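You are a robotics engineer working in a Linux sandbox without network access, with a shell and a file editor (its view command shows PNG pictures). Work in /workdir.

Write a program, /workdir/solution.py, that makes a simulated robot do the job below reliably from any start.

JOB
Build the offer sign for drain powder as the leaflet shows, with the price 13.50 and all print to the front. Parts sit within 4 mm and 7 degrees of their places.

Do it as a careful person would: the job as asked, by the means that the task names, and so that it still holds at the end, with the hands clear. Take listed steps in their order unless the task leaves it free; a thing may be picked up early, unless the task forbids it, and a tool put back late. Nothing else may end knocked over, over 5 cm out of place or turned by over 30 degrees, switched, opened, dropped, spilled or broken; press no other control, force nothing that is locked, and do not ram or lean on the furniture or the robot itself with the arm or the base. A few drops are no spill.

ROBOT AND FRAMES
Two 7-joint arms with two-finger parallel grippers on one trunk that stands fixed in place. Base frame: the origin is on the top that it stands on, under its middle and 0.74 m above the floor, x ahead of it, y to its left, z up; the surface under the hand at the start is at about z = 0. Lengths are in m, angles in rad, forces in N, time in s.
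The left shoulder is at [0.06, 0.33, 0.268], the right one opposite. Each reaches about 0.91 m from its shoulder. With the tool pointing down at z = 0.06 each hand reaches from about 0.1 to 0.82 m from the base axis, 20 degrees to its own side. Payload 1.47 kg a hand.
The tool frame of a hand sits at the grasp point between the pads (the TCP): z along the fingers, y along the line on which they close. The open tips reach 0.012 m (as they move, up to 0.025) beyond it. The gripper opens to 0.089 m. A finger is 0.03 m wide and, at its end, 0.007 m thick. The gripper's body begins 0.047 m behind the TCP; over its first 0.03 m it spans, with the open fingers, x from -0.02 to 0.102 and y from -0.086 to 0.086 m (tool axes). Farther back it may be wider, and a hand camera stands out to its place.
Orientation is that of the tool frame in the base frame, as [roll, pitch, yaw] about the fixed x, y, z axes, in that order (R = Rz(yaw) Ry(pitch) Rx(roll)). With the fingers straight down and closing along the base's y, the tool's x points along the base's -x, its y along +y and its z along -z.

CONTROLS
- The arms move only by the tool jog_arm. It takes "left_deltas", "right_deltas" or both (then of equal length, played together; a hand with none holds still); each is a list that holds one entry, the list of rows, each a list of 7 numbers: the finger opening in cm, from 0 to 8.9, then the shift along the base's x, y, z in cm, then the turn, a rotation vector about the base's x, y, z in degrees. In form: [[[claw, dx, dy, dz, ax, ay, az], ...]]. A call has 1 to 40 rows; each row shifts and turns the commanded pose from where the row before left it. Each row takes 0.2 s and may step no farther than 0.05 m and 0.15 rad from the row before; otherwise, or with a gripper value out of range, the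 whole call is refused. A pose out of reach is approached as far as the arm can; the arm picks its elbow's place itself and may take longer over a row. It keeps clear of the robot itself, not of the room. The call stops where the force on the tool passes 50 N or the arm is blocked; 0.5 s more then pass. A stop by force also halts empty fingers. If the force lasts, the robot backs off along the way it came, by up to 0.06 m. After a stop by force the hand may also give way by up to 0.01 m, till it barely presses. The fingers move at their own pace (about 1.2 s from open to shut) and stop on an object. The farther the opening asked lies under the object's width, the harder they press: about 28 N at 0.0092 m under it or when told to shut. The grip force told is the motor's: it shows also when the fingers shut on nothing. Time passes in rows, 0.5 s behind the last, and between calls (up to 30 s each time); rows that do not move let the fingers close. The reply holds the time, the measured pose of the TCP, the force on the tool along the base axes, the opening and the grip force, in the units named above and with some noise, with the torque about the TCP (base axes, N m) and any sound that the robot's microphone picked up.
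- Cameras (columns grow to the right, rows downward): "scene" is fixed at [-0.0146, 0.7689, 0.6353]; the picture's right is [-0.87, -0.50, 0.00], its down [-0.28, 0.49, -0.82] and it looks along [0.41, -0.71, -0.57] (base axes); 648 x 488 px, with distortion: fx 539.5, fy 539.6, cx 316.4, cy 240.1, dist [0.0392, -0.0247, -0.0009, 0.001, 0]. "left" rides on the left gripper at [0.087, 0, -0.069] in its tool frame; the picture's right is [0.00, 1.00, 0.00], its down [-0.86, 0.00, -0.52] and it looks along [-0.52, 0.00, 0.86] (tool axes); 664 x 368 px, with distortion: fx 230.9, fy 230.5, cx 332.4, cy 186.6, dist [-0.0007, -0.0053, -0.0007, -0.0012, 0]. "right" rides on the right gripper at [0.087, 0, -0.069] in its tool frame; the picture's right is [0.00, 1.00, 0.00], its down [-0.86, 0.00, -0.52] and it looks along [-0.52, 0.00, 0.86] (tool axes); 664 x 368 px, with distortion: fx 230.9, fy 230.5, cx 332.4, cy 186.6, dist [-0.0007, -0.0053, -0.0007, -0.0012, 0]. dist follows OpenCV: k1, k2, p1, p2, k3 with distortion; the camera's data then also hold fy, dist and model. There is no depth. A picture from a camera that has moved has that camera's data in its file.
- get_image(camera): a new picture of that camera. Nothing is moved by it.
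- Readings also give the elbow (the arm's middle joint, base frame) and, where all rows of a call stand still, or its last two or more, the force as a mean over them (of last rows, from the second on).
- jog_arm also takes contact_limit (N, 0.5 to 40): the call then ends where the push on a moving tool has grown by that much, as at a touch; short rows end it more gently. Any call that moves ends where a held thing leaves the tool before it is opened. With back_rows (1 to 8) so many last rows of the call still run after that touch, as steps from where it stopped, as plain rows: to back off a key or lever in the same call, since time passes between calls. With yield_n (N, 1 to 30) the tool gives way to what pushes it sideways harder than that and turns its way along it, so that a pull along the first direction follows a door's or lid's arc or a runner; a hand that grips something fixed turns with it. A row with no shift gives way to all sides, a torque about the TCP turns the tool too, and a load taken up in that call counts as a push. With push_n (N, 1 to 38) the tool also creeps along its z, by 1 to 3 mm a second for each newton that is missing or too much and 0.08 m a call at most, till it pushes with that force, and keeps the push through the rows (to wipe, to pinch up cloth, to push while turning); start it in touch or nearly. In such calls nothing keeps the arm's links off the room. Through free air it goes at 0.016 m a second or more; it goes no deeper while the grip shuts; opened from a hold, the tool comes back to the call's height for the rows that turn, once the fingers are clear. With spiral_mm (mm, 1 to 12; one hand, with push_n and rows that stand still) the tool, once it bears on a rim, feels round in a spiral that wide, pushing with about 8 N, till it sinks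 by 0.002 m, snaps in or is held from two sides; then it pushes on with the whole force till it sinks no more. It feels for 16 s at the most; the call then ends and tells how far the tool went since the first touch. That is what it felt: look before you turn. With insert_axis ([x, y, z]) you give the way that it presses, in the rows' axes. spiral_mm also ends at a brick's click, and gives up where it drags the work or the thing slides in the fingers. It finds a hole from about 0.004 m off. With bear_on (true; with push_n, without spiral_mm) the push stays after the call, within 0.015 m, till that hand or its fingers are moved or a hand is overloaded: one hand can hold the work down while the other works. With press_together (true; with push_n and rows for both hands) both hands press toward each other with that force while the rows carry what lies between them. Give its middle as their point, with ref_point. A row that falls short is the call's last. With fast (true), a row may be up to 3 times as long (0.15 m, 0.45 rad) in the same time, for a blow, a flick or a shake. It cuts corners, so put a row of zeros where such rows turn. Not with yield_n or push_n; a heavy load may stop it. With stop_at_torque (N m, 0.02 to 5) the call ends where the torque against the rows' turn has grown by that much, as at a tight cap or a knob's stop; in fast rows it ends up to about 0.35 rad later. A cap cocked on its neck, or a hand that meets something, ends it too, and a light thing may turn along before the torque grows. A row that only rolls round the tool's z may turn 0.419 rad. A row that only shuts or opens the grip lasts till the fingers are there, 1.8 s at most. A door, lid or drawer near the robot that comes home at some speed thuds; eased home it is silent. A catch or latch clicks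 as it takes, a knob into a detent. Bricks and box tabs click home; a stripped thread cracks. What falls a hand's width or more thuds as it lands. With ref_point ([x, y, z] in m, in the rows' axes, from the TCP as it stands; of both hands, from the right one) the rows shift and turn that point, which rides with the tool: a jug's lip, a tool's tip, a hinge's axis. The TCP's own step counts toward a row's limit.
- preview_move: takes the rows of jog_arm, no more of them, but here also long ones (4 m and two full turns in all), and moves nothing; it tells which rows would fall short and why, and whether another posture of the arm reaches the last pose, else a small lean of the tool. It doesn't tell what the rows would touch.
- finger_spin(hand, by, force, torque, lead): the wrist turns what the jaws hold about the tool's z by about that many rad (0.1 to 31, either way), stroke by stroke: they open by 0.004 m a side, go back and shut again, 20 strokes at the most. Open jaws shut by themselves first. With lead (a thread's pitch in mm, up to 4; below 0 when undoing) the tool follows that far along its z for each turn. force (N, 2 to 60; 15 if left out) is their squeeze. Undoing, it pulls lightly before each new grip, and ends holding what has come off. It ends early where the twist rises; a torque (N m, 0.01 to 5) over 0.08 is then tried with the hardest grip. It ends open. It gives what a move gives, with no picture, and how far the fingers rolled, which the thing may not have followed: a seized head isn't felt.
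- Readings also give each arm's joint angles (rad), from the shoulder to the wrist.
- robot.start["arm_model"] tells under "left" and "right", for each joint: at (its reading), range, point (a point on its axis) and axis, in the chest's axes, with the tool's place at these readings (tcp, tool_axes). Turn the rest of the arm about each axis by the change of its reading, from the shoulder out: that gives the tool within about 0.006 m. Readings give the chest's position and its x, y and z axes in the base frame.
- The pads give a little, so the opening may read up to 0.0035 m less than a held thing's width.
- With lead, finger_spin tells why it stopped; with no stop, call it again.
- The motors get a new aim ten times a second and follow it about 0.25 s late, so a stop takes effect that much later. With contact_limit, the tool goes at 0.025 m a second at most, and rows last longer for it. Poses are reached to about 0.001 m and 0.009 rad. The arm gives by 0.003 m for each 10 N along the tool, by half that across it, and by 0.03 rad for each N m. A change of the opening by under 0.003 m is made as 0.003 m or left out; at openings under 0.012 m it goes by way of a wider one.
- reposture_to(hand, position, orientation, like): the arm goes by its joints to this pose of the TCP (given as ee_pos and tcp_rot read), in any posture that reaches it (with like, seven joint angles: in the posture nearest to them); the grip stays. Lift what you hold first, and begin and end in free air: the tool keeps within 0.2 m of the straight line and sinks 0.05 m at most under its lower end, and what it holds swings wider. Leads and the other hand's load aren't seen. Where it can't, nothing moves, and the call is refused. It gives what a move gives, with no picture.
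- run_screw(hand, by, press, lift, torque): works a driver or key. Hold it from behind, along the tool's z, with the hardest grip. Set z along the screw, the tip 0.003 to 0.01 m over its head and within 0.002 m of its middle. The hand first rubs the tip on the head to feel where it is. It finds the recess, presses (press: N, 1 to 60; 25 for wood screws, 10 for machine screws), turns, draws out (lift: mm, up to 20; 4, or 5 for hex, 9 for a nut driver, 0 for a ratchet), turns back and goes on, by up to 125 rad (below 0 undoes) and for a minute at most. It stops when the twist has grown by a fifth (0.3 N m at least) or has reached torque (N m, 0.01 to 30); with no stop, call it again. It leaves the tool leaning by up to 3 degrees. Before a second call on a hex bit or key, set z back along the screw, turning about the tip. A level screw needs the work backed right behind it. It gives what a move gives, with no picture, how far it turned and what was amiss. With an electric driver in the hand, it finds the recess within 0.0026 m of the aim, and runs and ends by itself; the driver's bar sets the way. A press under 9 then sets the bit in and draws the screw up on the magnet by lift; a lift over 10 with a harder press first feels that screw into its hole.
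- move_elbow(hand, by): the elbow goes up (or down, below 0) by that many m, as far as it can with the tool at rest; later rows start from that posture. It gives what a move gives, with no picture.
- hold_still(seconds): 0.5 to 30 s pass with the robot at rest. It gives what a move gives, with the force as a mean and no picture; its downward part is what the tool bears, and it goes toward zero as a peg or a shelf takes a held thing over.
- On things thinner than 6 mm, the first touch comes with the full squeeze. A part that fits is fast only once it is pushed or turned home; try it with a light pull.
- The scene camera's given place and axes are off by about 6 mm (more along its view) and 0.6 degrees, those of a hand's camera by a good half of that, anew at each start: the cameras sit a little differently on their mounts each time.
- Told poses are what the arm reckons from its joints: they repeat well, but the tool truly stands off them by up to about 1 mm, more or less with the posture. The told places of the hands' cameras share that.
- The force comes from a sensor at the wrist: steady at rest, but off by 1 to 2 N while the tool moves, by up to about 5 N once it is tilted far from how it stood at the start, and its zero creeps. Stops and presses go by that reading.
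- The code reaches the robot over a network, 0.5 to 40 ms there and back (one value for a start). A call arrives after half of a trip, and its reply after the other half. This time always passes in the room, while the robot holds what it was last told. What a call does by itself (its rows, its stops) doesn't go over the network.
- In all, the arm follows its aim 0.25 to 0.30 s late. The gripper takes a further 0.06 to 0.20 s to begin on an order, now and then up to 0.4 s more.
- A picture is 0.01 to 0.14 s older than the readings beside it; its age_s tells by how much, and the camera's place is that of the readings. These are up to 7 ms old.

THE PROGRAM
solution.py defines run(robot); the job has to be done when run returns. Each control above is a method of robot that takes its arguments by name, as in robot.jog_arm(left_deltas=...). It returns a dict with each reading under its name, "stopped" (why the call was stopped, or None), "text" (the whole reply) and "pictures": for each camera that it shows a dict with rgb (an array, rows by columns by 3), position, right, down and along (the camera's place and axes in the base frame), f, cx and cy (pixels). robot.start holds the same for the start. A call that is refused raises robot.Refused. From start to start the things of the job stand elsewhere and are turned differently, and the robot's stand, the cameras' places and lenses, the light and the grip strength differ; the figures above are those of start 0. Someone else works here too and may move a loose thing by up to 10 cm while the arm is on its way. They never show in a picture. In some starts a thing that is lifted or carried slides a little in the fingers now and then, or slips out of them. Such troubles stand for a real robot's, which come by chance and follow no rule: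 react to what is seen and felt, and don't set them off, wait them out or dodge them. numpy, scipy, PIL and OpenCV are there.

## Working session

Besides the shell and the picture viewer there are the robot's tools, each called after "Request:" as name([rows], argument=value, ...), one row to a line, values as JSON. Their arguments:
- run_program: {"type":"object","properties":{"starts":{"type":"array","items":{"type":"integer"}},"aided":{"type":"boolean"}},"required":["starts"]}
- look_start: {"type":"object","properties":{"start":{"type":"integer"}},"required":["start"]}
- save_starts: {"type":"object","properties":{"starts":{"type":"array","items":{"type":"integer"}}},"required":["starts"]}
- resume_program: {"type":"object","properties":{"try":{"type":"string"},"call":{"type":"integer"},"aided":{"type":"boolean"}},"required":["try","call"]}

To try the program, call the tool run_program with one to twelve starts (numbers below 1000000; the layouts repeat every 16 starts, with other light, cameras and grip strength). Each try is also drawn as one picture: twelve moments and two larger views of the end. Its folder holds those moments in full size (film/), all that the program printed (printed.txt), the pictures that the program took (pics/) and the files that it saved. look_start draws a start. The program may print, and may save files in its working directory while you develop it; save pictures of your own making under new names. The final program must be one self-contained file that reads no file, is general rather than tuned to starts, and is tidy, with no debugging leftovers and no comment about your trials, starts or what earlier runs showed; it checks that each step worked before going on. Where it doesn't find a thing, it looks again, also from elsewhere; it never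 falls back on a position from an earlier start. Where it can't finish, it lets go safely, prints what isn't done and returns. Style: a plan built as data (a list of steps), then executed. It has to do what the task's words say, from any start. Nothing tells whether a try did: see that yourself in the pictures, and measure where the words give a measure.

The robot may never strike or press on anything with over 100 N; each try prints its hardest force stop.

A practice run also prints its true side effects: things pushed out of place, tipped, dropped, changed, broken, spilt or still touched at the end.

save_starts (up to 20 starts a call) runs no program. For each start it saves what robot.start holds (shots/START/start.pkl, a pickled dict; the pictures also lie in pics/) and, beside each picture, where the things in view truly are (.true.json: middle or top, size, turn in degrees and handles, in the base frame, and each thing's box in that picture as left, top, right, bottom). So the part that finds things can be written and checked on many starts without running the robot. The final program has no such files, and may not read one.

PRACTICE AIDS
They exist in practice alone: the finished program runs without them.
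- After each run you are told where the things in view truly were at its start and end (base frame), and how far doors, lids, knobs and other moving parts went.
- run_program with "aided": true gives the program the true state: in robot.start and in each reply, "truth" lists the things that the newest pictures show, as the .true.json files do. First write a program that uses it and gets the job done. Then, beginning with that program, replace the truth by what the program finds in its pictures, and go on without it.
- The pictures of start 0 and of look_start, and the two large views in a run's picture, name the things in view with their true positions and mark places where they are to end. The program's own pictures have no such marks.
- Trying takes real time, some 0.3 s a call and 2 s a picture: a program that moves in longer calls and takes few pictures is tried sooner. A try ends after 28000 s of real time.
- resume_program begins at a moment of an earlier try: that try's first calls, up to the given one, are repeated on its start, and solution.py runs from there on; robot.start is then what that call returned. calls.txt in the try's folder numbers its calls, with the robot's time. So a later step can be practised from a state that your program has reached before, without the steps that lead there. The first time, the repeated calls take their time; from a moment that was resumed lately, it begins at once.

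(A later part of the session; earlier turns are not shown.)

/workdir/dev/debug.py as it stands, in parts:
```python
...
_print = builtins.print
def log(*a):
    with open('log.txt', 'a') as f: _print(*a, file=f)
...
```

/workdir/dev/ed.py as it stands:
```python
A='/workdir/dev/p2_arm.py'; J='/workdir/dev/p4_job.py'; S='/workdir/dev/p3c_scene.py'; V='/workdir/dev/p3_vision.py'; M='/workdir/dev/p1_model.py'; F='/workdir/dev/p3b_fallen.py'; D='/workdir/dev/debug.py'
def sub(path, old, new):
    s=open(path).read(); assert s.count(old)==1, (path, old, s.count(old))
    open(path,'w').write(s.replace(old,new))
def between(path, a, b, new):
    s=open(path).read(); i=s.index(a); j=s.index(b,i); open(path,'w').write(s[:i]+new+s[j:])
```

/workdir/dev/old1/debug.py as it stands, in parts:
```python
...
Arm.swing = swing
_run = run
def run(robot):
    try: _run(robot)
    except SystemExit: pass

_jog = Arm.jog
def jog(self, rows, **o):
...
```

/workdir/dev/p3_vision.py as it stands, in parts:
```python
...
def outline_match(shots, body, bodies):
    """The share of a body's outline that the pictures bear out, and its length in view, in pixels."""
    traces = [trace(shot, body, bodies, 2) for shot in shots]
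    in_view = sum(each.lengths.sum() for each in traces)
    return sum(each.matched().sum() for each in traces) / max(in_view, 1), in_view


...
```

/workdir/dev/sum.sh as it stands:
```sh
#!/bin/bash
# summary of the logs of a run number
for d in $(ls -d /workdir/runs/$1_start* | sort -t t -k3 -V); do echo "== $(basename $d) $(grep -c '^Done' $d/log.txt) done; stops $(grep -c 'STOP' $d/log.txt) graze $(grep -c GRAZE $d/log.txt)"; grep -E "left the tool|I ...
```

Request:
run_program(starts=[1,3,4,6,8,9,10,12], aided=true)

```text
start 1: the program crashed; ended at 1819 s after 1103 calls; force stops 0; side effects: none; picture: runs/035_start1/film.png
truly, at the start (base frame, m): sign post middle [0.176, 0.213, 0.066], turned -99.0 degrees; figure one tile middle [0.362, 0.418, 0.038], turned -120.0 degrees; figure three tile middle [0.388, 0.465, 0.038], turned -120.0 degrees; figure five tile middle [0.341, 0.523, 0.038], turned -120.0 degrees; figure zero tile middle [0.261, 0.382, 0.038], turned -120.0 degrees; offer card middle [0.417, -0.239, 0.067], turned -107.0 degrees; drain powder card middle [0.375, -0.133, 0.036], turned -107.0 degrees; figure seven tile middle [0.335, 0.371, 0.038], turned -120.0 degrees; figure two tile middle [0.288, 0.429, 0.038], turned -120.0 degrees; figure eight tile middle [0.314, 0.476, 0.038], turned -120.0 degrees; figure holder middle [0.331, 0.435, 0.009], turned -120.0 degrees; sign base middle [0.32, 0.1, 0.021], turned -90.0 degrees; leaflet middle [0.656, 0.105, 0.133], turned -96.0 degrees; post holder middle [0.176, 0.213, 0.015], turned -99.0 degrees; card holder middle [0.392, -0.2, 0.011], turned -107.0 degrees; floor cleaner card middle [0.341, -0.248, 0.036], turned -107.0 degrees
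truly, at the end (base frame, m): sign post middle [0.332, 0.1, 0.074], turned -90.0 degrees; sign head middle [0.332, 0.1, 0.134], turned -90.0 degrees; figure one tile middle [0.323, 0.164, 0.172], turned -90.0 degrees; figure three tile middle [0.398, 0.43, 0.012], turned -29.0 degrees; figure five tile middle [0.339, 0.524, 0.038], turned -119.0 degrees; figure zero tile middle [0.259, 0.383, 0.038], turned -119.0 degrees; offer card middle [0.417, -0.239, 0.067], turned -107.0 degrees; drain powder card middle [0.28, 0.1, 0.04], turned -90.0 degrees; figure eight tile middle [0.312, 0.477, 0.038], turned -119.0 degrees; figure seven tile middle [0.334, 0.372, 0.038], turned -119.0 degrees; figure two tile middle [0.286, 0.43, 0.038], turned -119.0 degrees; figure holder middle [0.33, 0.436, 0.009], turned -119.0 degrees; post holder middle [0.176, 0.212, 0.015], turned -99.0 degrees
2, got 0)

During handling of the above exception, another exception occurred:

Traceback (most recent call last):
  File "solution.py", line 1855, in run
    action(job, *arguments)
    ~~~~~~^^^^^^^^^^^^^^^^^
  File "solution.py", line 1800, in assemble
    self.seek(part.parent, part, fitting)
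    ~~~~~~~~~^^^^^^^^^^^^^^^^^^^^^^^^^^^^
  File "solution.py", line 1914, in g
    r = f(self, *a, **k); t = say(self, r, *a)
  File "solution.py", line 1647, in seek
    self.recover(part, spot)
    ~~~~~~~~~~~~^^^^^^^^^^^^
  File "solution.py", line 1727, in recover
    shots = self.find_fallen(part, part.pose[:3, 3] if part.located else spot)
  File "solution.py", line 1658, in find_fallen
    while not (part.located and self.scene.follow_loose(shots := self.circle(part), part)):
                                ~~~~~~~~~~~~~~~~~~~~~~~^^^^^^^^^^^^^^^^^^^^^^^^^^^^^^^^^^
  File "solution.py", line 1914, in g
    r = f(self, *a, **k); t = say(self, r, *a)
                              ~~~^^^^^^^^^^^^^
  File "solution.py", line 1954, in <lambda>
    wrap(Scene, 'follow_loose', lambda s, r, shots, b: f'REC {r} {len(shots)} shots {outline_match(shots, b, s.bodies)[0]:.2f}')
                                                                                     ~~~~~~~~~~~~~^^^^^^^^^^^^^^^^^^^^
  File "solution.py", line 704, in outline_match
    traces = [trace(shot, body, bodies, 2) for shot in shots]
              ~~~~~^^^^^^^^^^^^^^^^^^^^^^^
  File "solution.py", line 622, in trace
    view = apply(inverse(pose), shot.camera[:3, 3]) - (start + end) / 2
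                 ~~~~~~~^^^^^^
  File "solution.py", line 43, in inverse
    return np.linalg.inv(pose)
           ~~~~~~~~~~~~~^^^^^^
numpy.linalg.LinAlgError: 0-dimensional array given. Array must be at least two-dimensional

start 3: the program crashed; ended at 510 s after 331 calls; force stops 0; side effects: none; picture: runs/035_start3/film.png
truly, at the start (base frame, m): sign post middle [0.19, 0.001, 0.066], turned -103.0 degrees; sign head middle [0.083, -0.14, 0.02], turned 59.0 degrees; figure one tile middle [0.471, 0.224, 0.038], turned -83.0 degrees; figure three tile middle [0.464, 0.278, 0.038], turned -83.0 degrees; figure five tile middle [0.391, 0.296, 0.038], turned -83.0 degrees; figure zero tile middle [0.412, 0.135, 0.038], turned -83.0 degrees; offer card middle [0.404, -0.41, 0.067], turned -76.0 degrees; drain powder card middle [0.315, -0.34, 0.036], turned -76.0 degrees; figure two tile middle [0.405, 0.188, 0.038], turned -83.0 degrees; figure seven tile middle [0.478, 0.171, 0.038], turned -83.0 degrees; figure eight tile middle [0.398, 0.242, 0.038], turned -83.0 degrees; sign base middle [0.32, -0.1, 0.021], turned -90.0 degrees; figure holder middle [0.436, 0.22, 0.009], turned -83.0 degrees; leaflet middle [0.633, -0.156, 0.133], turned -97.0 degrees; post holder middle [0.19, 0.001, 0.015], turned -103.0 degrees; card holder middle [0.363, -0.39, 0.011], turned -76.0 degrees
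truly, at the end (base frame, m): sign post middle [0.332, -0.1, 0.074], turned 90.0 degrees; sign head middle [0.332, -0.1, 0.134], turned -90.0 degrees; figure one tile middle [0.315, 0.315, 0.003], turned 31.0 degrees; figure three tile middle [0.464, 0.278, 0.038], turned -82.0 degrees; figure five tile middle [0.391, 0.295, 0.038], turned -82.0 degrees; figure zero tile middle [0.412, 0.135, 0.038], turned -82.0 degrees; offer card middle [0.404, -0.41, 0.067], turned -76.0 degrees; drain powder card middle [0.279, -0.1, 0.04], turned -90.0 degrees; figure eight tile middle [0.398, 0.242, 0.038], turned -82.0 degrees; figure two tile middle [0.405, 0.188, 0.038], turned -82.0 degrees; figure holder middle [0.436, 0.22, 0.009], turned -82.0 degrees; figure seven tile middle [0.478, 0.171, 0.038], turned -82.0 degrees; post holder middle [0.19, 0.001, 0.015], turned -103.0 degrees; sign base middle [0.32, -0.1, 0.021], turned -90.0 degrees
2, got 0)

During handling of the above exception, another exception occurred:

Traceback (most recent call last):
  File "solution.py", line 1855, in run
    action(job, *arguments)
    ~~~~~~^^^^^^^^^^^^^^^^^
  File "solution.py", line 1800, in assemble
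    self.seek(part.parent, part, fitting)
    ~~~~~~~~~^^^^^^^^^^^^^^^^^^^^^^^^^^^^
  File "solution.py", line 1914, in g
    r = f(self, *a, **k); t = say(self, r, *a)
  File "solution.py", line 1647, in seek
    self.recover(part, spot)
    ~~~~~~~~~~~~^^^^^^^^^^^^
  File "solution.py", line 1727, in recover
    shots = self.find_fallen(part, part.pose[:3, 3] if part.located else spot)
  File "solution.py", line 1658, in find_fallen
    while not (part.located and self.scene.follow_loose(shots := self.circle(part), part)):
                                ~~~~~~~~~~~~~~~~~~~~~~~^^^^^^^^^^^^^^^^^^^^^^^^^^^^^^^^^^
  File "solution.py", line 1914, in g
    r = f(self, *a, **k); t = say(self, r, *a)
                              ~~~^^^^^^^^^^^^^
  File "solution.py", line 1954, in <lambda>
    wrap(Scene, 'follow_loose', lambda s, r, shots, b: f'REC {r} {len(shots)} shots {outline_match(shots, b, s.bodies)[0]:.2f}')
                                                                                     ~~~~~~~~~~~~~^^^^^^^^^^^^^^^^^^^^
  File "solution.py", line 704, in outline_match
    traces = [trace(shot, body, bodies, 2) for shot in shots]
              ~~~~~^^^^^^^^^^^^^^^^^^^^^^^
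  File "solution.py", line 622, in trace
    view = apply(inverse(pose), shot.camera[:3, 3]) - (start + end) / 2
                 ~~~~~~~^^^^^^
  File "solution.py", line 43, in inverse
    return np.linalg.inv(pose)
           ~~~~~~~~~~~~~^^^^^^
numpy.linalg.LinAlgError: 0-dimensional array given. Array must be at least two-dimensional

start 4: the program crashed; ended at 570 s after 378 calls; force stops 0; side effects: none; picture: runs/035_start4/film.png
truly, at the start (base frame, m): sign post middle [0.198, 0.133, 0.066], turned -128.0 degrees; sign head middle [0.135, -0.16, 0.02], turned 100.0 degrees; figure one tile middle [0.438, 0.345, 0.038], turned -94.0 degrees; figure three tile middle [0.441, 0.399, 0.038], turned -94.0 degrees; figure five tile middle [0.373, 0.431, 0.038], turned -94.0 degrees; figure zero tile middle [0.362, 0.27, 0.038], turned -94.0 degrees; offer card middle [0.431, -0.22, 0.067], turned -104.0 degrees; drain powder card middle [0.385, -0.116, 0.036], turned -104.0 degrees; figure eight tile middle [0.37, 0.377, 0.038], turned -94.0 degrees; figure two tile middle [0.366, 0.323, 0.038], turned -94.0 degrees; leaflet middle [0.634, 0.123, 0.133], turned -93.0 degrees; figure holder middle [0.403, 0.348, 0.009], turned -94.0 degrees; figure seven tile middle [0.434, 0.291, 0.038], turned -94.0 degrees; sign base middle [0.32, 0.1, 0.021], turned -90.0 degrees; card holder middle [0.404, -0.182, 0.011], turned -104.0 degrees; floor cleaner card middle [0.356, -0.232, 0.036], turned -104.0 degrees
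truly, at the end (base frame, m): sign post middle [0.332, 0.1, 0.074], turned 90.0 degrees; sign head middle [0.332, 0.1, 0.134], turned -90.0 degrees; figure one tile middle [0.385, 0.289, 0.021], turned 176.0 degrees; figure three tile middle [0.442, 0.399, 0.038], turned -94.0 degrees; figure five tile middle [0.374, 0.431, 0.038], turned -94.0 degrees; figure zero tile middle [0.364, 0.269, 0.038], turned -94.0 degrees; offer card middle [0.431, -0.22, 0.067], turned -104.0 degrees; drain powder card middle [0.281, 0.1, 0.04], turned -90.0 degrees; leaflet middle [0.634, 0.123, 0.133], turned -93.0 degrees; sign base middle [0.32, 0.1, 0.021], turned -90.0 degrees; figure seven tile middle [0.435, 0.291, 0.038], turned -94.0 degrees; card holder middle [0.404, -0.182, 0.011], turned -104.0 degrees; figure two tile middle [0.367, 0.323, 0.038], turned -94.0 degrees; post holder middle [0.198, 0.133, 0.015], turned -129.0 degrees; floor cleaner card middle [0.356, -0.232, 0.036], turned -104.0 degrees; figure holder middle [0.404, 0.348, 0.009], turned -94.0 degrees
2, got 0)

During handling of the above exception, another exception occurred:

Traceback (most recent call last):
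  File "solution.py", line 1855, in run
    action(job, *arguments)
    ~~~~~~^^^^^^^^^^^^^^^^^
  File "solution.py", line 1800, in assemble
    self.seek(part.parent, part, fitting)
    ~~~~~~~~~^^^^^^^^^^^^^^^^^^^^^^^^^^^^
  File "solution.py", line 1914, in g
    r = f(self, *a, **k); t = say(self, r, *a)
  File "solution.py", line 1647, in seek
    self.recover(part, spot)
    ~~~~~~~~~~~~^^^^^^^^^^^^
  File "solution.py", line 1727, in recover
    shots = self.find_fallen(part, part.pose[:3, 3] if part.located else spot)
  File "solution.py", line 1658, in find_fallen
    while not (part.located and self.scene.follow_loose(shots := self.circle(part), part)):
                                ~~~~~~~~~~~~~~~~~~~~~~~^^^^^^^^^^^^^^^^^^^^^^^^^^^^^^^^^^
  File "solution.py", line 1914, in g
    r = f(self, *a, **k); t = say(self, r, *a)
                              ~~~^^^^^^^^^^^^^
  File "solution.py", line 1954, in <lambda>
    wrap(Scene, 'follow_loose', lambda s, r, shots, b: f'REC {r} {len(shots)} shots {outline_match(shots, b, s.bodies)[0]:.2f}')
                                                                                     ~~~~~~~~~~~~~^^^^^^^^^^^^^^^^^^^^
  File "solution.py", line 704, in outline_match
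    traces = [trace(shot, body, bodies, 2) for shot in shots]
              ~~~~~^^^^^^^^^^^^^^^^^^^^^^^
  File "solution.py", line 622, in trace
    view = apply(inverse(pose), shot.camera[:3, 3]) - (start + end) / 2
                 ~~~~~~~^^^^^^
  File "solution.py", line 43, in inverse
    return np.linalg.inv(pose)
           ~~~~~~~~~~~~~^^^^^^
numpy.linalg.LinAlgError: 0-dimensional array given. Array must be at least two-dimensional

start 6: the program crashed; ended at 485 s after 316 calls; force stops 0; side effects: none; picture: runs/035_start6/film.png
truly, at the start (base frame, m): sign post middle [0.192, 0.199, 0.066], turned -99.0 degrees; sign head middle [0.121, -0.222, 0.02], turned 176.0 degrees; figure one tile middle [0.368, 0.354, 0.038], turned -85.0 degrees; figure three tile middle [0.363, 0.408, 0.038], turned -85.0 degrees; figure five tile middle [0.29, 0.428, 0.038], turned -85.0 degrees; figure zero tile middle [0.306, 0.267, 0.038], turned -85.0 degrees; offer card middle [0.387, -0.244, 0.067], turned -97.0 degrees; drain powder card middle [0.329, -0.146, 0.036], turned -97.0 degrees; leaflet middle [0.553, 0.093, 0.133], turned -94.0 degrees; figure eight tile middle [0.296, 0.374, 0.038], turned -85.0 degrees; sign base middle [0.27, 0.05, 0.021], turned -90.0 degrees; figure holder middle [0.333, 0.351, 0.009], turned -85.0 degrees; figure two tile middle [0.301, 0.321, 0.038], turned -85.0 degrees; figure seven tile middle [0.373, 0.3, 0.038], turned -85.0 degrees; post holder middle [0.192, 0.199, 0.015], turned -99.0 degrees; card holder middle [0.356, -0.21, 0.011], turned -97.0 degrees
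truly, at the end (base frame, m): sign post middle [0.228, 0.059, 0.02], turned -168.0 degrees; sign head middle [0.121, -0.222, 0.02], turned 176.0 degrees; figure one tile middle [0.368, 0.354, 0.038], turned -85.0 degrees; figure three tile middle [0.363, 0.408, 0.038], turned -85.0 degrees; figure five tile middle [0.29, 0.428, 0.038], turned -85.0 degrees; figure zero tile middle [0.306, 0.267, 0.038], turned -85.0 degrees; offer card middle [0.387, -0.244, 0.067], turned -97.0 degrees; drain powder card middle [0.212, 0.046, 0.04], turned -79.0 degrees; sign base middle [0.253, 0.054, 0.021], turned -79.0 degrees; post holder middle [0.192, 0.199, 0.015], turned -99.0 degrees; figure two tile middle [0.301, 0.321, 0.038], turned -85.0 degrees; figure seven tile middle [0.373, 0.3, 0.038], turned -85.0 degrees; card holder middle [0.356, -0.21, 0.011], turned -97.0 degrees; floor cleaner card middle [0.314, -0.266, 0.036], turned -97.0 degrees; figure eight tile middle [0.296, 0.374, 0.038], turned -85.0 degrees; figure holder middle [0.333, 0.351, 0.009], turned -85.0 degrees
2, got 0)

During handling of the above exception, another exception occurred:

Traceback (most recent call last):
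  File "solution.py", line 1855, in run
    action(job, *arguments)
    ~~~~~~^^^^^^^^^^^^^^^^^
  File "solution.py", line 1800, in assemble
    self.seek(part.parent, part, fitting)
    ~~~~~~~~~^^^^^^^^^^^^^^^^^^^^^^^^^^^^
  File "solution.py", line 1914, in g
    r = f(self, *a, **k); t = say(self, r, *a)
  File "solution.py", line 1647, in seek
    self.recover(part, spot)
    ~~~~~~~~~~~~^^^^^^^^^^^^
  File "solution.py", line 1727, in recover
    shots = self.find_fallen(part, part.pose[:3, 3] if part.located else spot)
  File "solution.py", line 1658, in find_fallen
    while not (part.located and self.scene.follow_loose(shots := self.circle(part), part)):
                                ~~~~~~~~~~~~~~~~~~~~~~~^^^^^^^^^^^^^^^^^^^^^^^^^^^^^^^^^^
  File "solution.py", line 1914, in g
    r = f(self, *a, **k); t = say(self, r, *a)
                              ~~~^^^^^^^^^^^^^
  File "solution.py", line 1954, in <lambda>
    wrap(Scene, 'follow_loose', lambda s, r, shots, b: f'REC {r} {len(shots)} shots {outline_match(shots, b, s.bodies)[0]:.2f}')
                                                                                     ~~~~~~~~~~~~~^^^^^^^^^^^^^^^^^^^^
  File "solution.py", line 704, in outline_match
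    traces = [trace(shot, body, bodies, 2) for shot in shots]
              ~~~~~^^^^^^^^^^^^^^^^^^^^^^^
  File "solution.py", line 622, in trace
    view = apply(inverse(pose), shot.camera[:3, 3]) - (start + end) / 2
                 ~~~~~~~^^^^^^
  File "solution.py", line 43, in inverse
    return np.linalg.inv(pose)
           ~~~~~~~~~~~~~^^^^^^
numpy.linalg.LinAlgError: 0-dimensional array given. Array must be at least two-dimensional

start 8: the program crashed; ended at 949 s after 608 calls; force stops 0; side effects: none; picture: runs/035_start8/film.png
truly, at the start (base frame, m): sign post middle [0.188, 0.201, 0.066], turned -97.0 degrees; sign head middle [0.083, -0.141, 0.02], turned 11.0 degrees; figure one tile middle [0.366, 0.261, 0.038], turned -88.0 degrees; figure three tile middle [0.364, 0.315, 0.038], turned -88.0 degrees; figure five tile middle [0.293, 0.339, 0.038], turned -88.0 degrees; figure zero tile middle [0.299, 0.177, 0.038], turned -88.0 degrees; offer card middle [0.335, -0.263, 0.067], turned -106.0 degrees; drain powder card middle [0.292, -0.157, 0.036], turned -106.0 degrees; leaflet middle [0.51, 0.058, 0.133], turned -91.0 degrees; figure eight tile middle [0.295, 0.285, 0.038], turned -88.0 degrees; figure seven tile middle [0.368, 0.207, 0.038], turned -88.0 degrees; figure two tile middle [0.297, 0.231, 0.038], turned -88.0 degrees; figure holder middle [0.331, 0.26, 0.009], turned -88.0 degrees; card holder middle [0.309, -0.225, 0.011], turned -106.0 degrees; sign base middle [0.22, 0.05, 0.021], turned -90.0 degrees; post holder middle [0.188, 0.201, 0.015], turned -97.0 degrees
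truly, at the end (base frame, m): sign post middle [0.232, 0.051, 0.074], turned -90.0 degrees; sign head middle [0.232, 0.052, 0.134], turned -90.0 degrees; figure one tile middle [0.223, 0.118, 0.17], turned -90.0 degrees; figure three tile middle [0.222, 0.078, 0.172], turned -90.0 degrees; figure five tile middle [0.316, 0.003, 0.003], turned 13.0 degrees; figure zero tile middle [0.299, 0.177, 0.038], turned -87.0 degrees; offer card middle [0.335, -0.263, 0.067], turned -106.0 degrees; drain powder card middle [0.18, 0.05, 0.04], turned -90.0 degrees; leaflet middle [0.51, 0.058, 0.133], turned -91.0 degrees; figure seven tile middle [0.368, 0.207, 0.038], turned -87.0 degrees; sign base middle [0.22, 0.05, 0.021], turned -90.0 degrees; figure two tile middle [0.296, 0.231, 0.038], turned -87.0 degrees; card holder middle [0.309, -0.225, 0.011], turned -106.0 degrees; figure holder middle [0.33, 0.26, 0.009], turned -87.0 degrees; figure eight tile middle [0.294, 0.285, 0.038], turned -87.0 degrees; floor cleaner card middle [0.259, -0.273, 0.036], turned -106.0 degrees
2, got 0)

During handling of the above exception, another exception occurred:

Traceback (most recent call last):
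  File "solution.py", line 1855, in run
    action(job, *arguments)
    ~~~~~~^^^^^^^^^^^^^^^^^
  File "solution.py", line 1800, in assemble
    self.seek(part.parent, part, fitting)
    ~~~~~~~~~^^^^^^^^^^^^^^^^^^^^^^^^^^^^
  File "solution.py", line 1914, in g
    r = f(self, *a, **k); t = say(self, r, *a)
  File "solution.py", line 1647, in seek
    self.recover(part, spot)
    ~~~~~~~~~~~~^^^^^^^^^^^^
  File "solution.py", line 1727, in recover
    shots = self.find_fallen(part, part.pose[:3, 3] if part.located else spot)
  File "solution.py", line 1658, in find_fallen
    while not (part.located and self.scene.follow_loose(shots := self.circle(part), part)):
                                ~~~~~~~~~~~~~~~~~~~~~~~^^^^^^^^^^^^^^^^^^^^^^^^^^^^^^^^^^
  File "solution.py", line 1914, in g
    r = f(self, *a, **k); t = say(self, r, *a)
                              ~~~^^^^^^^^^^^^^
  File "solution.py", line 1954, in <lambda>
    wrap(Scene, 'follow_loose', lambda s, r, shots, b: f'REC {r} {len(shots)} shots {outline_match(shots, b, s.bodies)[0]:.2f}')
                                                                                     ~~~~~~~~~~~~~^^^^^^^^^^^^^^^^^^^^
  File "solution.py", line 704, in outline_match
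    traces = [trace(shot, body, bodies, 2) for shot in shots]
              ~~~~~^^^^^^^^^^^^^^^^^^^^^^^
  File "solution.py", line 622, in trace
    view = apply(inverse(pose), shot.camera[:3, 3]) - (start + end) / 2
                 ~~~~~~~^^^^^^
  File "solution.py", line 43, in inverse
    return np.linalg.inv(pose)
           ~~~~~~~~~~~~~^^^^^^
numpy.linalg.LinAlgError: 0-dimensional array given. Array must be at least two-dimensional

start 9: the program ran to its end; ended at 896 s after 565 calls; force stops 0; side effects: none; picture: runs/035_start9/film.png
truly, at the start (base frame, m): sign post middle [0.155, 0.059, 0.066], turned -72.0 degrees; sign head middle [0.149, -0.103, 0.02], turned 93.0 degrees; figure one tile middle [0.353, 0.316, 0.038], turned -103.0 degrees; figure three tile middle [0.365, 0.368, 0.038], turned -103.0 degrees; figure five tile middle [0.303, 0.411, 0.038], turned -103.0 degrees; figure zero tile middle [0.266, 0.253, 0.038], turned -103.0 degrees; offer card middle [0.463, -0.264, 0.067], turned -86.0 degrees; drain powder card middle [0.388, -0.179, 0.036], turned -86.0 degrees; figure seven tile middle [0.34, 0.263, 0.038], turned -103.0 degrees; sign base middle [0.32, 0.0, 0.021], turned -90.0 degrees; figure two tile middle [0.278, 0.306, 0.038], turned -103.0 degrees; figure eight tile middle [0.291, 0.358, 0.038], turned -103.0 degrees; figure holder middle [0.319, 0.324, 0.009], turned -103.0 degrees; card holder middle [0.427, -0.237, 0.011], turned -86.0 degrees; floor cleaner card middle [0.396, -0.299, 0.036], turned -86.0 degrees; leaflet middle [0.646, 0.114, 0.133], turned -91.0 degrees
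truly, at the end (base frame, m): sign post middle [0.332, 0.0, 0.074], turned -90.0 degrees; sign head middle [0.332, 0.0, 0.134], turned -90.0 degrees; figure one tile middle [0.321, 0.009, 0.171], turned -17.0 degrees; figure three tile middle [0.365, 0.368, 0.038], turned -103.0 degrees; figure five tile middle [0.303, 0.411, 0.038], turned -103.0 degrees; figure zero tile middle [0.266, 0.253, 0.038], turned -103.0 degrees; offer card middle [0.463, -0.264, 0.067], turned -86.0 degrees; drain powder card middle [0.28, 0.0, 0.04], turned -90.0 degrees
While fitting the post: INJECTED.
While fitting the figure 1: INJECTED.
Stopped: the figure 1 has fallen and is not to be found. Not done: fit the figure 1, fit the figure 3, fit the figure 5, fit the figure 0, fit the offer card, check the sign.

start 10: the program ran to its end; ended at 1055 s after 681 calls; force stops 0; side effects: none; picture: runs/035_start10/film.png
truly, at the start (base frame, m): sign post middle [0.237, 0.15, 0.066], turned -62.0 degrees; sign head middle [0.181, -0.197, 0.02], turned 105.0 degrees; figure one tile middle [0.44, 0.294, 0.038], turned -72.0 degrees; figure three tile middle [0.424, 0.346, 0.038], turned -72.0 degrees; figure five tile middle [0.349, 0.35, 0.038], turned -72.0 degrees; figure zero tile middle [0.398, 0.196, 0.038], turned -72.0 degrees; offer card middle [0.42, -0.27, 0.067], turned -106.0 degrees; drain powder card middle [0.378, -0.164, 0.036], turned -106.0 degrees; figure seven tile middle [0.457, 0.243, 0.038], turned -72.0 degrees; figure eight tile middle [0.365, 0.299, 0.038], turned -72.0 degrees; figure two tile middle [0.382, 0.247, 0.038], turned -72.0 degrees; figure holder middle [0.407, 0.284, 0.009], turned -72.0 degrees; leaflet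 middle [0.653, 0.072, 0.133], turned -81.0 degrees; post holder middle [0.237, 0.15, 0.015], turned -62.0 degrees; sign base middle [0.32, 0.0, 0.021], turned -90.0 degrees; card holder middle [0.395, -0.231, 0.011], turned -106.0 degrees
truly, at the end (base frame, m): sign post middle [0.332, 0.0, 0.074], turned -90.0 degrees; sign head middle [0.332, 0.0, 0.134], turned -90.0 degrees; figure one tile middle [0.202, 0.302, 0.003], turned 156.0 degrees; figure three tile middle [0.424, 0.346, 0.038], turned -72.0 degrees; figure five tile middle [0.349, 0.35, 0.038], turned -72.0 degrees; figure zero tile middle [0.398, 0.196, 0.038], turned -72.0 degrees; offer card middle [0.42, -0.27, 0.067], turned -106.0 degrees; drain powder card middle [0.28, 0.0, 0.04], turned -90.0 degrees
While fitting the figure 1: INJECTED.
While standing the figure 1 up: it did not come along.
While standing the figure 1 up: it did not come along.
While standing the figure 1 up: it did not come along.
While standing the figure 1 up: it did not come along.
While standing the figure 1 up: it did not come along.
While standing the figure 1 up: the right arm finds no way: it found no way there; nothing moved.
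While standing the figure 1 up: the right arm finds no way: it found no way there; nothing moved.
While standing the figure 1 up: the right arm finds no way: it found no way there; nothing moved.
While standing the figure 1 up: the right arm finds no way: it found no way there; nothing moved.
While standing the figure 1 up: it did not come along.
Stopped: the figure 1 has fallen and no hand gets it upright. Not done: fit the figure 1, fit the figure 3, fit the figure 5, fit the figure 0, fit the offer card, check the sign.

start 12: the program crashed; ended at 533 s after 357 calls; force stops 0; side effects: none; picture: runs/035_start12/film.png
truly, at the start (base frame, m): sign post middle [0.18, 0.173, 0.066], turned -99.0 degrees; sign head middle [0.175, -0.185, 0.02], turned 166.0 degrees; figure one tile middle [0.422, 0.398, 0.038], turned -72.0 degrees; figure three tile middle [0.405, 0.45, 0.038], turned -72.0 degrees; figure five tile middle [0.33, 0.453, 0.038], turned -72.0 degrees; figure zero tile middle [0.381, 0.299, 0.038], turned -72.0 degrees; offer card middle [0.486, -0.21, 0.067], turned -86.0 degrees; drain powder card middle [0.41, -0.124, 0.036], turned -86.0 degrees; figure eight tile middle [0.347, 0.402, 0.038], turned -72.0 degrees; figure seven tile middle [0.439, 0.347, 0.038], turned -72.0 degrees; figure two tile middle [0.364, 0.351, 0.038], turned -72.0 degrees; figure holder middle [0.389, 0.387, 0.009], turned -72.0 degrees; sign base middle [0.32, 0.1, 0.021], turned -90.0 degrees; leaflet middle [0.658, 0.032, 0.133], turned -87.0 degrees; post holder middle [0.18, 0.173, 0.015], turned -99.0 degrees; card holder middle [0.449, -0.182, 0.011], turned -86.0 degrees
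truly, at the end (base frame, m): sign post middle [0.331, 0.1, 0.074], turned 90.0 degrees; sign head middle [0.331, 0.101, 0.134], turned -91.0 degrees; figure one tile middle [0.358, 0.211, 0.003], turned -74.0 degrees; figure three tile middle [0.405, 0.45, 0.038], turned -72.0 degrees; figure five tile middle [0.33, 0.453, 0.038], turned -72.0 degrees; figure zero tile middle [0.382, 0.299, 0.038], turned -72.0 degrees; offer card middle [0.486, -0.21, 0.067], turned -86.0 degrees; drain powder card middle [0.28, 0.1, 0.04], turned -89.0 degrees; figure two tile middle [0.364, 0.351, 0.038], turned -72.0 degrees; figure eight tile middle [0.347, 0.402, 0.038], turned -72.0 degrees; figure seven tile middle [0.439, 0.347, 0.038], turned -72.0 degrees; figure holder middle [0.389, 0.387, 0.009], turned -72.0 degrees; post holder middle [0.18, 0.172, 0.015], turned -99.0 degrees; sign base middle [0.319, 0.1, 0.021], turned -89.0 degrees
2, got 0)

During handling of the above exception, another exception occurred:

Traceback (most recent call last):
  File "solution.py", line 1855, in run
    action(job, *arguments)
    ~~~~~~^^^^^^^^^^^^^^^^^
  File "solution.py", line 1800, in assemble
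    self.seek(part.parent, part, fitting)
    ~~~~~~~~~^^^^^^^^^^^^^^^^^^^^^^^^^^^^
  File "solution.py", line 1914, in g
    r = f(self, *a, **k); t = say(self, r, *a)
  File "solution.py", line 1647, in seek
    self.recover(part, spot)
    ~~~~~~~~~~~~^^^^^^^^^^^^
  File "solution.py", line 1727, in recover
    shots = self.find_fallen(part, part.pose[:3, 3] if part.located else spot)
  File "solution.py", line 1658, in find_fallen
    while not (part.located and self.scene.follow_loose(shots := self.circle(part), part)):
                                ~~~~~~~~~~~~~~~~~~~~~~~^^^^^^^^^^^^^^^^^^^^^^^^^^^^^^^^^^
  File "solution.py", line 1914, in g
    r = f(self, *a, **k); t = say(self, r, *a)
                              ~~~^^^^^^^^^^^^^
  File "solution.py", line 1954, in <lambda>
    wrap(Scene, 'follow_loose', lambda s, r, shots, b: f'REC {r} {len(shots)} shots {outline_match(shots, b, s.bodies)[0]:.2f}')
                                                                                     ~~~~~~~~~~~~~^^^^^^^^^^^^^^^^^^^^
  File "solution.py", line 704, in outline_match
    traces = [trace(shot, body, bodies, 2) for shot in shots]
              ~~~~~^^^^^^^^^^^^^^^^^^^^^^^
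  File "solution.py", line 622, in trace
    view = apply(inverse(pose), shot.camera[:3, 3]) - (start + end) / 2
                 ~~~~~~~^^^^^^
  File "solution.py", line 43, in inverse
    return np.linalg.inv(pose)
           ~~~~~~~~~~~~~^^^^^^
numpy.linalg.LinAlgError: 0-dimensional array given. Array must be at least two-dimensional
```

```bash
cd /workdir; cat > dev/rec.sh <<'E'
#!/bin/bash
# short recovery log of a run number
/workdir/dev/sum.sh $1 170 | grep -vE "shows False|follow_loose REC True|PUTBACK|SEEK|CANNOT|^While|sound|search False" | sed -E 's/ +/ /g; s/REC //; s/figure /f/; s/search_fallen/S/; s/read_print/R/; s/turn_over/T/; s/\[ /[/g; s/ \]/]/g; s/([0-9])\.([] ])/\1\2/g; s/([0-9]{2})\.[0-9]/\1/g; s/-0([] ])/0\1/g'
E
chmod +x dev/rec.sh; dev/rec.sh 035 | head -150
```

```text
== 035_start1 5 done; stops 24 graze 3
 [279] S NOT FOUND
 [291] S NOT FOUND
 [303] S NOT FOUND
 [316] S f1 at [576 498 16] up [-1 0 0] err [-1.2 1.2 -0.3] tilt 93/90
 [336] R False 0.00 f1 at [577 498 16] up [-1 0 0] err [-0.9 1.3 -0.2] tilt 90/90
 [336] T left w5 pitch 60 left 0
 [386] R True 0.44 f1 at [219 -121 33] up [0 0 -1] err [-0.3 -0.2 0] tilt 180/180
 [386] T left w5 pitch 30 left 1
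 [410] SPLIT 1 [1.5 -0.1 0.1 2 -0.5 1.2 -1.3] [1.6 0 0.1 2.1 -0.8 1.3 0.4]
 [411] SPLIT 1 [1.5 0 0.1 2.1 -0.8 1.3 0.4] [1.7 0 0 2.1 -1.1 1.4 2.1]
 [451] R True 0.16 f1 at [220 -119 16] up [1 0 0] err [0.3 0.1 -0.1] tilt 90/90
 [451] T left w5 pitch 45 left 0
 [511] R True 0.24 f1 at [220 -121 33] up [0 0 -1] err [0 -0.1 0.2] tilt 180/0
 [511] T left w5 pitch 30 left 1
 [570] R True 0.18 f1 at [221 -119 17] up [-1 0 0] err [0.2 -0.8 0] tilt 90/90
 [570] T left w5 pitch 45 left 0
 [593] SPLIT 1 [1.6 0 0.1 2 -0.8 1.4 2] [1.6 0 0.1 2 -0.8 1.4 0.4]
 [594] SPLIT 1 [1.6 0 0.1 2 -0.8 1.4 0.4] [1.6 -0.1 0 2.1 -0.8 1.3 -1.2]
 [630] R True 0.20 f1 at [219 -120 33] up [0 0 1] err [-0.3 -0.1 0] tilt 0/1
 [739] S NOT FOUND
 [759] S NOT FOUND
 [779] S NOT FOUND
 [808] S NOT FOUND
 [828] S NOT FOUND
 [855] S NOT FOUND
 [875] S f3 at [401 426 12] up [0.6 0.8 0] err [-0.6 0.7 0.5] tilt 91/90
 [895] R False 0.00 f3 at [401 426 12] up [-0.6 0.8 0] err [-0.8 0.6 0] tilt 90/90
 [895] T left w66 pitch 37 left 1
 [905] close_on False w 0.0845
 [928] R True 0.87 f3 at [397 425 12] up [-0.6 -0.8 0] err [6.5 13 0.1] tilt 89/90
 [928] T left w66 pitch 37 left 1
 [938] close_on False w 0.0838
 [962] R False 0.00 f3 at [389 414 12] up [-0.6 0.8 0] err [-0.3 0.5 0] tilt 90/90
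 [962] T left w66 pitch 39 left 1
 [972] close_on False w 0.0838
 [996] R False 0.00 f3 at [384 408 12] up [-0.6 0.8 0] err [-0.2 1.3 -0.5] tilt 90/90
 [996] T left w66 pitch 15 left 1
 [1006] close_on False w 0.0835
 [1030] R False 0.00 f3 at [385 407 12] up [0.6 0.8 0] err [0.2 0.4 0.9] tilt 90/90
 [1030] T left w66 pitch 13 left 1
 [1040] close_on False w 0.0838
 [1064] R False 0.00 f3 at [386 408 11] up [-0.6 0.8 0] err [-0.6 0.8 -0.1] tilt 90/90
 [1064] T left w66 pitch 9 left 1
 [1073] jog_arm STOP stopped in row 1 (left hand): the held thing left the tool; the commanded p [0.2 1 0.9] [397 402 38] w 0.0 t 1785
 [1074] close_on False w 0.0838
== 035_start3 4 done; stops 8 graze 0
 [265] S f1 at [327 322 5.2] up [-0.1 1 0.1] err [-0.5 -1 2.2] tilt 86/90
 [293] R True 0.29 f1 at [327 323 2.7] up [-0.1 -1 0] err [-0.4 0.8 -0.3] tilt 90/90
 [293] T left w34 pitch 46 left 0
 [303] close_on False w 0.0517
== 035_start4 4 done; stops 9 graze 2
 [163] follow_held False 0.98 head err [0 0.8 -0.3] yaw 0.3 tilt 0
 [255] S f1 at [383 288 20] up [-0.1 1 0] err [-0.5 -0.3 -0.2] tilt 92/90
 [274] R False 0.00 f1 at [383 288 20] up [0 1 0] err [-0.3 -0.4 -0.6] tilt 90/90
 [274] T left w34 pitch 25 left 1
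 [285] close_on False w 0.0515
 [308] R False 0.00 f1 at [384 288 20] up [0 1 0] err [-0.6 -0.8 -0.7] tilt 90/90
 [308] T left w34 pitch 25 left 1
 [318] close_on False w 0.0521
 [340] R False 0.00 f1 at [384 288 20] up [0 1 0] err [-0.3 -1 -0.8] tilt 90/90
 [351] drag f1 at [464 149 20] up [0 1 0] err [79 -139 -0.8] tilt 90/90
== 035_start6 2 done; stops 6 graze 0
 [182] S NOT FOUND
 [194] S post at [248 61 20] up [0.1 1 0] err [0.4 0.6 0.9] tilt 88/90
 [213] R True 0.00 post at [247 60 19] up [0 1 0] err [-0.2 -0.4 -0.3] tilt 90/90
 [233] drag post at [241 60 19] up [0 1 0] err [-3.3 -0.6 -0.3] tilt 90/90
 [263] R True 0.00 post at [245 60 19] up [0 1 0] err [0.2 -0.2 -0.7] tilt 90/90
 [283] drag post at [213 49 22] up [0 1 0] err [-15 -9.3 2.2] tilt 90/90
== 035_start8 6 done; stops 14 graze 8
 [261] S f1 at [339 416 5.9] up [-0.2 1 0] err [0.4 -0.3 2.9] tilt 88/90
 [282] R True 0.29 f1 at [339 417 2.3] up [0 -1 0] err [0.4 0.8 -0.7] tilt 90/90
 [282] T left w34 pitch 0 left 1
 [320] INEXACT right [435 0 203] [437 2.9 209] [-0.1 2.6 -0.3] t: 508
 [333] R True 0.36 f1 at [339 0.6 2.5] up [0 -1 0] err [-0.5 1.6 -0.5] tilt 90/90
 [333] T left w34 pitch 45 left 0
 [391] R True 0.20 f1 at [339 0.8 32] up [0 0 1] err [-0.6 0.8 -0.4] tilt 2/1
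 [499] SPLIT 1 [0 -0.4 0.3 2 0.1 1.4 1.2] [-0.6 -0.9 0.3 2.3 0.3 1.7 1.7]
 [500] SPLIT 1 [-0.6 -0.9 0.3 2.3 0.3 1.7 1.8] [-1.2 -1.4 0.4 2.5 0.5 1.9 2.3]
 [501] SPLIT 0 [-0.6 -0.9 0.3 2.3 0.3 1.7 1.8] [-0.9 -1.1 0.4 2.4 0.4 1.8 2]
 [502] SPLIT 0 [-0.9 -1.1 0.4 2.4 0.4 1.8 2] [-1.2 -1.4 0.4 2.5 0.5 1.9 2.3]
 [538] S f5 at [301 16 2.9] up [-0.1 1 0] err [-0.1 0.2 -0.1] tilt 91/90
 [559] R False 0.00 f5 at [302 16 2.4] up [0 1 0] err [0 0.1 -0.6] tilt 90/90
 [570] drag f5 at [348 -22 2.4] up [0 1 0] err [32 -25 -0.6] tilt 90/90
== 035_start9 4 done; stops 7 graze 0
 [159] SPLIT 1 [1.6 -0.3 0.1 2.3 -0.2 1.4 -0.7] [1.7 -0.5 0 2.4 -0.2 1.4 -1]
 [160] SPLIT 0 [1.6 -0.3 0.1 2.3 -0.2 1.4 -0.7] [1.6 -0.4 0 2.4 -0.2 1.4 -0.9]
 [161] SPLIT 0 [1.6 -0.4 0.1 2.4 -0.2 1.4 -0.9] [1.7 -0.5 0 2.4 -0.2 1.4 -1]
 [162] NOWAY left [69 34 255] [0.3 0.1 -1] the left arm finds no way: it found no way there; nothing moved [75 15 253]
 [162] NOWAY left [69 34 255] [0.3 0.1 -1] the left arm finds no way: it found no way there; nothing moved [75 15 253]
 [162] NOWAY left [59 70 248] [0.3 0 -1] the left arm finds no way: it found no way there; nothing moved [75 15 253]
 [180] S NOT FOUND
 [192] S post at [195 145 6.7] up [0 1 0] err [-0.3 0.6 0.7] tilt 90/90
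 [199] SPLIT 1 [0.2 -0.3 0.2 2.1 0.3 1.4 0.9] [-0.3 -0.8 0.3 2.4 0.5 1.7 0.9]
 [200] SPLIT 1 [-0.3 -0.8 0.3 2.4 0.5 1.7 0.9] [-0.7 -1.4 0.4 2.8 0.6 1.9 0.9]
 [218] R True 0.00 post at [195 144 5.8] up [0 1 0] err [-0.2 -0.4 -0.2] tilt 90/90
 [218] T right w20 pitch 45 left 0
 [241] SPLIT 1 [2.5 -0.6 -0.8 2.3 2.1 -0.6 -2.3] [1.7 -0.6 -0.4 2.4 0.8 0.6 -1.5]
 [242] SPLIT 0 [2.5 -0.6 -0.8 2.3 2.1 -0.6 -2.3] [2.1 -0.6 -0.6 2.4 1.5 0 -1.9]
 [244] SPLIT 0 [2.5 -0.7 -0.8 2.2 1.8 -0.3 -2.4] [1.7 -0.6 -0.4 2.4 0.8 0.6 -1.5]
 [245] NOWAY right [137 135 412] [-0.4 0.8 -0.5] the right arm finds no way: it found no way there; nothing moved [203 162 427]
 [245] NOWAY right [137 135 412] [-0.4 0.8 -0.5] the right arm finds no way: it found no way there; nothing moved [203 162 427]
 [245] NOWAY right [260 -256 284] [0 -0.7 -0.7] the right arm finds no way: it found no way there; nothing moved [203 162 427]
 [248] SPLIT 1 [2.3 -1.3 -0.5 2.2 2.1 -0.7 -2.6] [1.4 -1 -0.4 2.3 1.4 0.3 -1.6]
 [250] SPLIT 1 [2.2 -1.2 -0.5 2 2 -0.4 -2.5] [0.5 -0.6 -0.3 2.3 0.8 1.2 -0.5]
 [251] SPLIT 0 [2.2 -1.2 -0.5 2 2 -0.4 -2.5] [1.3 -0.9 -0.4 2.2 1.4 0.4 -1.5]
 [253] SPLIT 0 [2.4 -1.2 -0.4 1.9 2 -0.6 -2.6] [0.5 -0.6 -0.3 2.3 0.8 1.2 -0.5]
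 [254] NOWAY right [366 -105 394] [0 0.8 -0.6] the right arm finds no way: it found no way there; nothing moved [321 -39 703]
 [254] NOWAY right [366 -105 394] [0 0.8 -0.6] the right arm finds no way: it found no way there; nothing moved [321 -39 703]
 [254] NOWAY right [366 -105 394] [0 0.8 -0.6] the right arm finds no way: it found no way there; nothing moved [321 -39 703]
 [257] SPLIT 1 [2.5 -1 -0.4 1.5 1.8 -0.6 -2.8] [1.5 -0.8 -0.3 1.8 1.3 0.3 -1.7]
 [259] SPLIT 1 [2.7 -0.9 -0.1 1.4 1.8 -0.8 -3.1] [0.4 -0.7 -0.1 2.1 0.8 1.2 -0.7]
 [260] SPLIT 0 [2.7 -0.9 -0.1 1.4 1.8 -0.8 -3.1] [1.6 -0.8 -0.1 1.7 1.3 0.2 -1.9]
 [261] NOWAY right [173 -85 929] [-0.1 0.8 0.6] the right arm finds no way: it found no way there; nothing moved [242 -95 892]
 [261] NOWAY right [365 -103 553] [0.2 0.8 -0.5] the right arm finds no way: it found no way there; nothing moved [242 -95 892]
 [261] NOWAY right [365 -103 553] [0.2 0.8 -0.5] the right arm finds no way: it found no way there; nothing moved [242 -95 892]
 [262] SPLIT 1 [2.7 -0.9 -0.1 1.4 1.8 -0.8 -3.1] [1.9 -0.6 -0.1 1.3 1.9 -0.1 -2.8]
 [264] SPLIT 1 [2.6 -0.7 -0.1 1.3 1.3 -0.5 -2.6] [1.2 -0.3 -0.1 1.2 2.1 0.5 -2.4]
 [290] R True 0.00 post at [260 -400 59] up [0 0 1] unseen
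 [421] S NOT FOUND
 [433] S NOT FOUND
 [445] S NOT FOUND
 [466] S NOT FOUND
 [478] S NOT FOUND
 [497] S NOT FOUND
 [509] S NOT FOUND
 [528] S NOT FOUND
 [540] S NOT FOUND
Stopped: the f1 has fallen and is not to be found. Not done: fit the figure 1, fit the figure 3, fit the figure 5, fit the figure 0, fit the offer card, check the s
== 035_start10 4 done; stops 6 graze 0
 [238] S f1 at [211 317 5.1] up [-0.2 1 0] err [-1.1 -2.4 2.1] tilt 92/90
 [253] R True 0.23 f1 at [212 319 2.3] up [0 -1 0] err [-0.5 -0.7 -0.7] tilt 90/90
 [253] T right w34 pitch 45 left 0
 [273] close_on False w 0.0515
 [299] R True 0.27 f1 at [212 319 2.1] up [0 -1 0] err [-0.3 -0.6 -0.9] tilt 90/90
 [299] T right w34 pitch 60 left 0
 [320] close_on False w 0.0515
 [348] R True 0.24 f1 at [212 319 2.2] up [0 -1 0] err [-0.6 -0.8 -0.8] tilt 90/90
 [348] T right w34 pitch 60 left 0
 [366] close_on False w 0.0515
 [393] R True 0.25 f1 at [212 318 2.1] up [0 -1 0] err [-0.4 -1.1 -0.9] tilt 90/90
 [393] T left w34 pitch 45 left 0
 [405] close_on False w 0.0515
 [425] R True 0.24 f1 at [212 319 2.1] up [0 -1 0] err [-0.5 -0.9 -0.9] tilt 90/90
 [425] T right w34 pitch 60 left 0
 [444] close_on False w 0.0515
 [470] R True 0.23 f1 at [212 319 2.1] up [0 -1 0] err [-0.6 -1 -0.9] tilt 90/90
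 [470] T right w34 pitch 0 left 1
 [483] SPLIT 1 [1.3 0.8 0 0.7 0 1.6 0.2] [1.3 0.8 0 0.9 0 1.5 0.2]
 [484] SPLIT 0 [1.3 0.8 0 0.7 0 1.6 0.2] [1.3 0.8 0 0.8 0 1.5 0.2]
```

```bash
cd /workdir
python3 - <<'E'
exec(open('/workdir/dev/ed.py').read())
sub(D,"shots {outline_match(shots, b, s.bodies)[0]:.2f}')","shots {outline_match(shots, b, s.bodies)[0] if r else 0:.2f}')")
open(D,'a').write('''_run = run
def run(robot):
    try: _run(robot)
    except Exception as e:
        import traceback; log('Stopped CRASH', traceback.format_exc()); _print('CRASH', repr(e)[:150])
''')
E
for s in 10 3 4 8; do echo == $s; grep -A3 "turn_over" runs/035_start$s/log.txt | grep -E "turn_over|STOP|close_on" | head -12| sed -E 's/ +/ /g; s/stopped in row//; s/\((left|right) hand\)//; s/jog_arm STOP//' | cut -c1-170; done
```

```text
== 10
 [253] turn_over REC right w34 pitch 45 left 0
 [273] close_on False w 0.0515
 [299] turn_over REC right w34 pitch 60 left 0
 [320] close_on False w 0.0515
 [348] turn_over REC right w34 pitch 60 left 0
 [366] close_on False w 0.0515
 [393] turn_over REC left w34 pitch 45 left 0
 [405] close_on False w 0.0515
 [425] turn_over REC right w34 pitch 60 left 0
 [444] close_on False w 0.0515
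 [470] turn_over REC right w34 pitch 0 left 1
 [510] turn_over REC right w34 pitch 0 left 1
== 3
 [293] turn_over REC left w34 pitch 46 left 0
 [301]   5 : the force on the tool changed by as much as w [-0.3 -0.4 1.4] [322.7 348.4 30.1] w 0.0519 t 474.1
 [303] close_on False w 0.0517
== 4
 [274] turn_over REC left w34 pitch 25 left 1
 [285] close_on False w 0.0515
 [308] turn_over REC left w34 pitch 25 left 1
 [318] close_on False w 0.0521
== 8
 [282] turn_over REC left w34 pitch 0 left 1
 [291] close_on True w 0.0339
 [300]   37 : the force on the tool changed by as much as [-0.1 0. 0.3] [340.4 -0.8 25.3] w 0.0339 t 477.5
 [333] turn_over REC left w34 pitch 45 left 0
 [351] close_on True w 0.0339
 [359]   36 : the force on the tool changed by as much as [0.2 0.1 0.6] [341.1 26.5 58.4] w 0.0339 t 585.1
```

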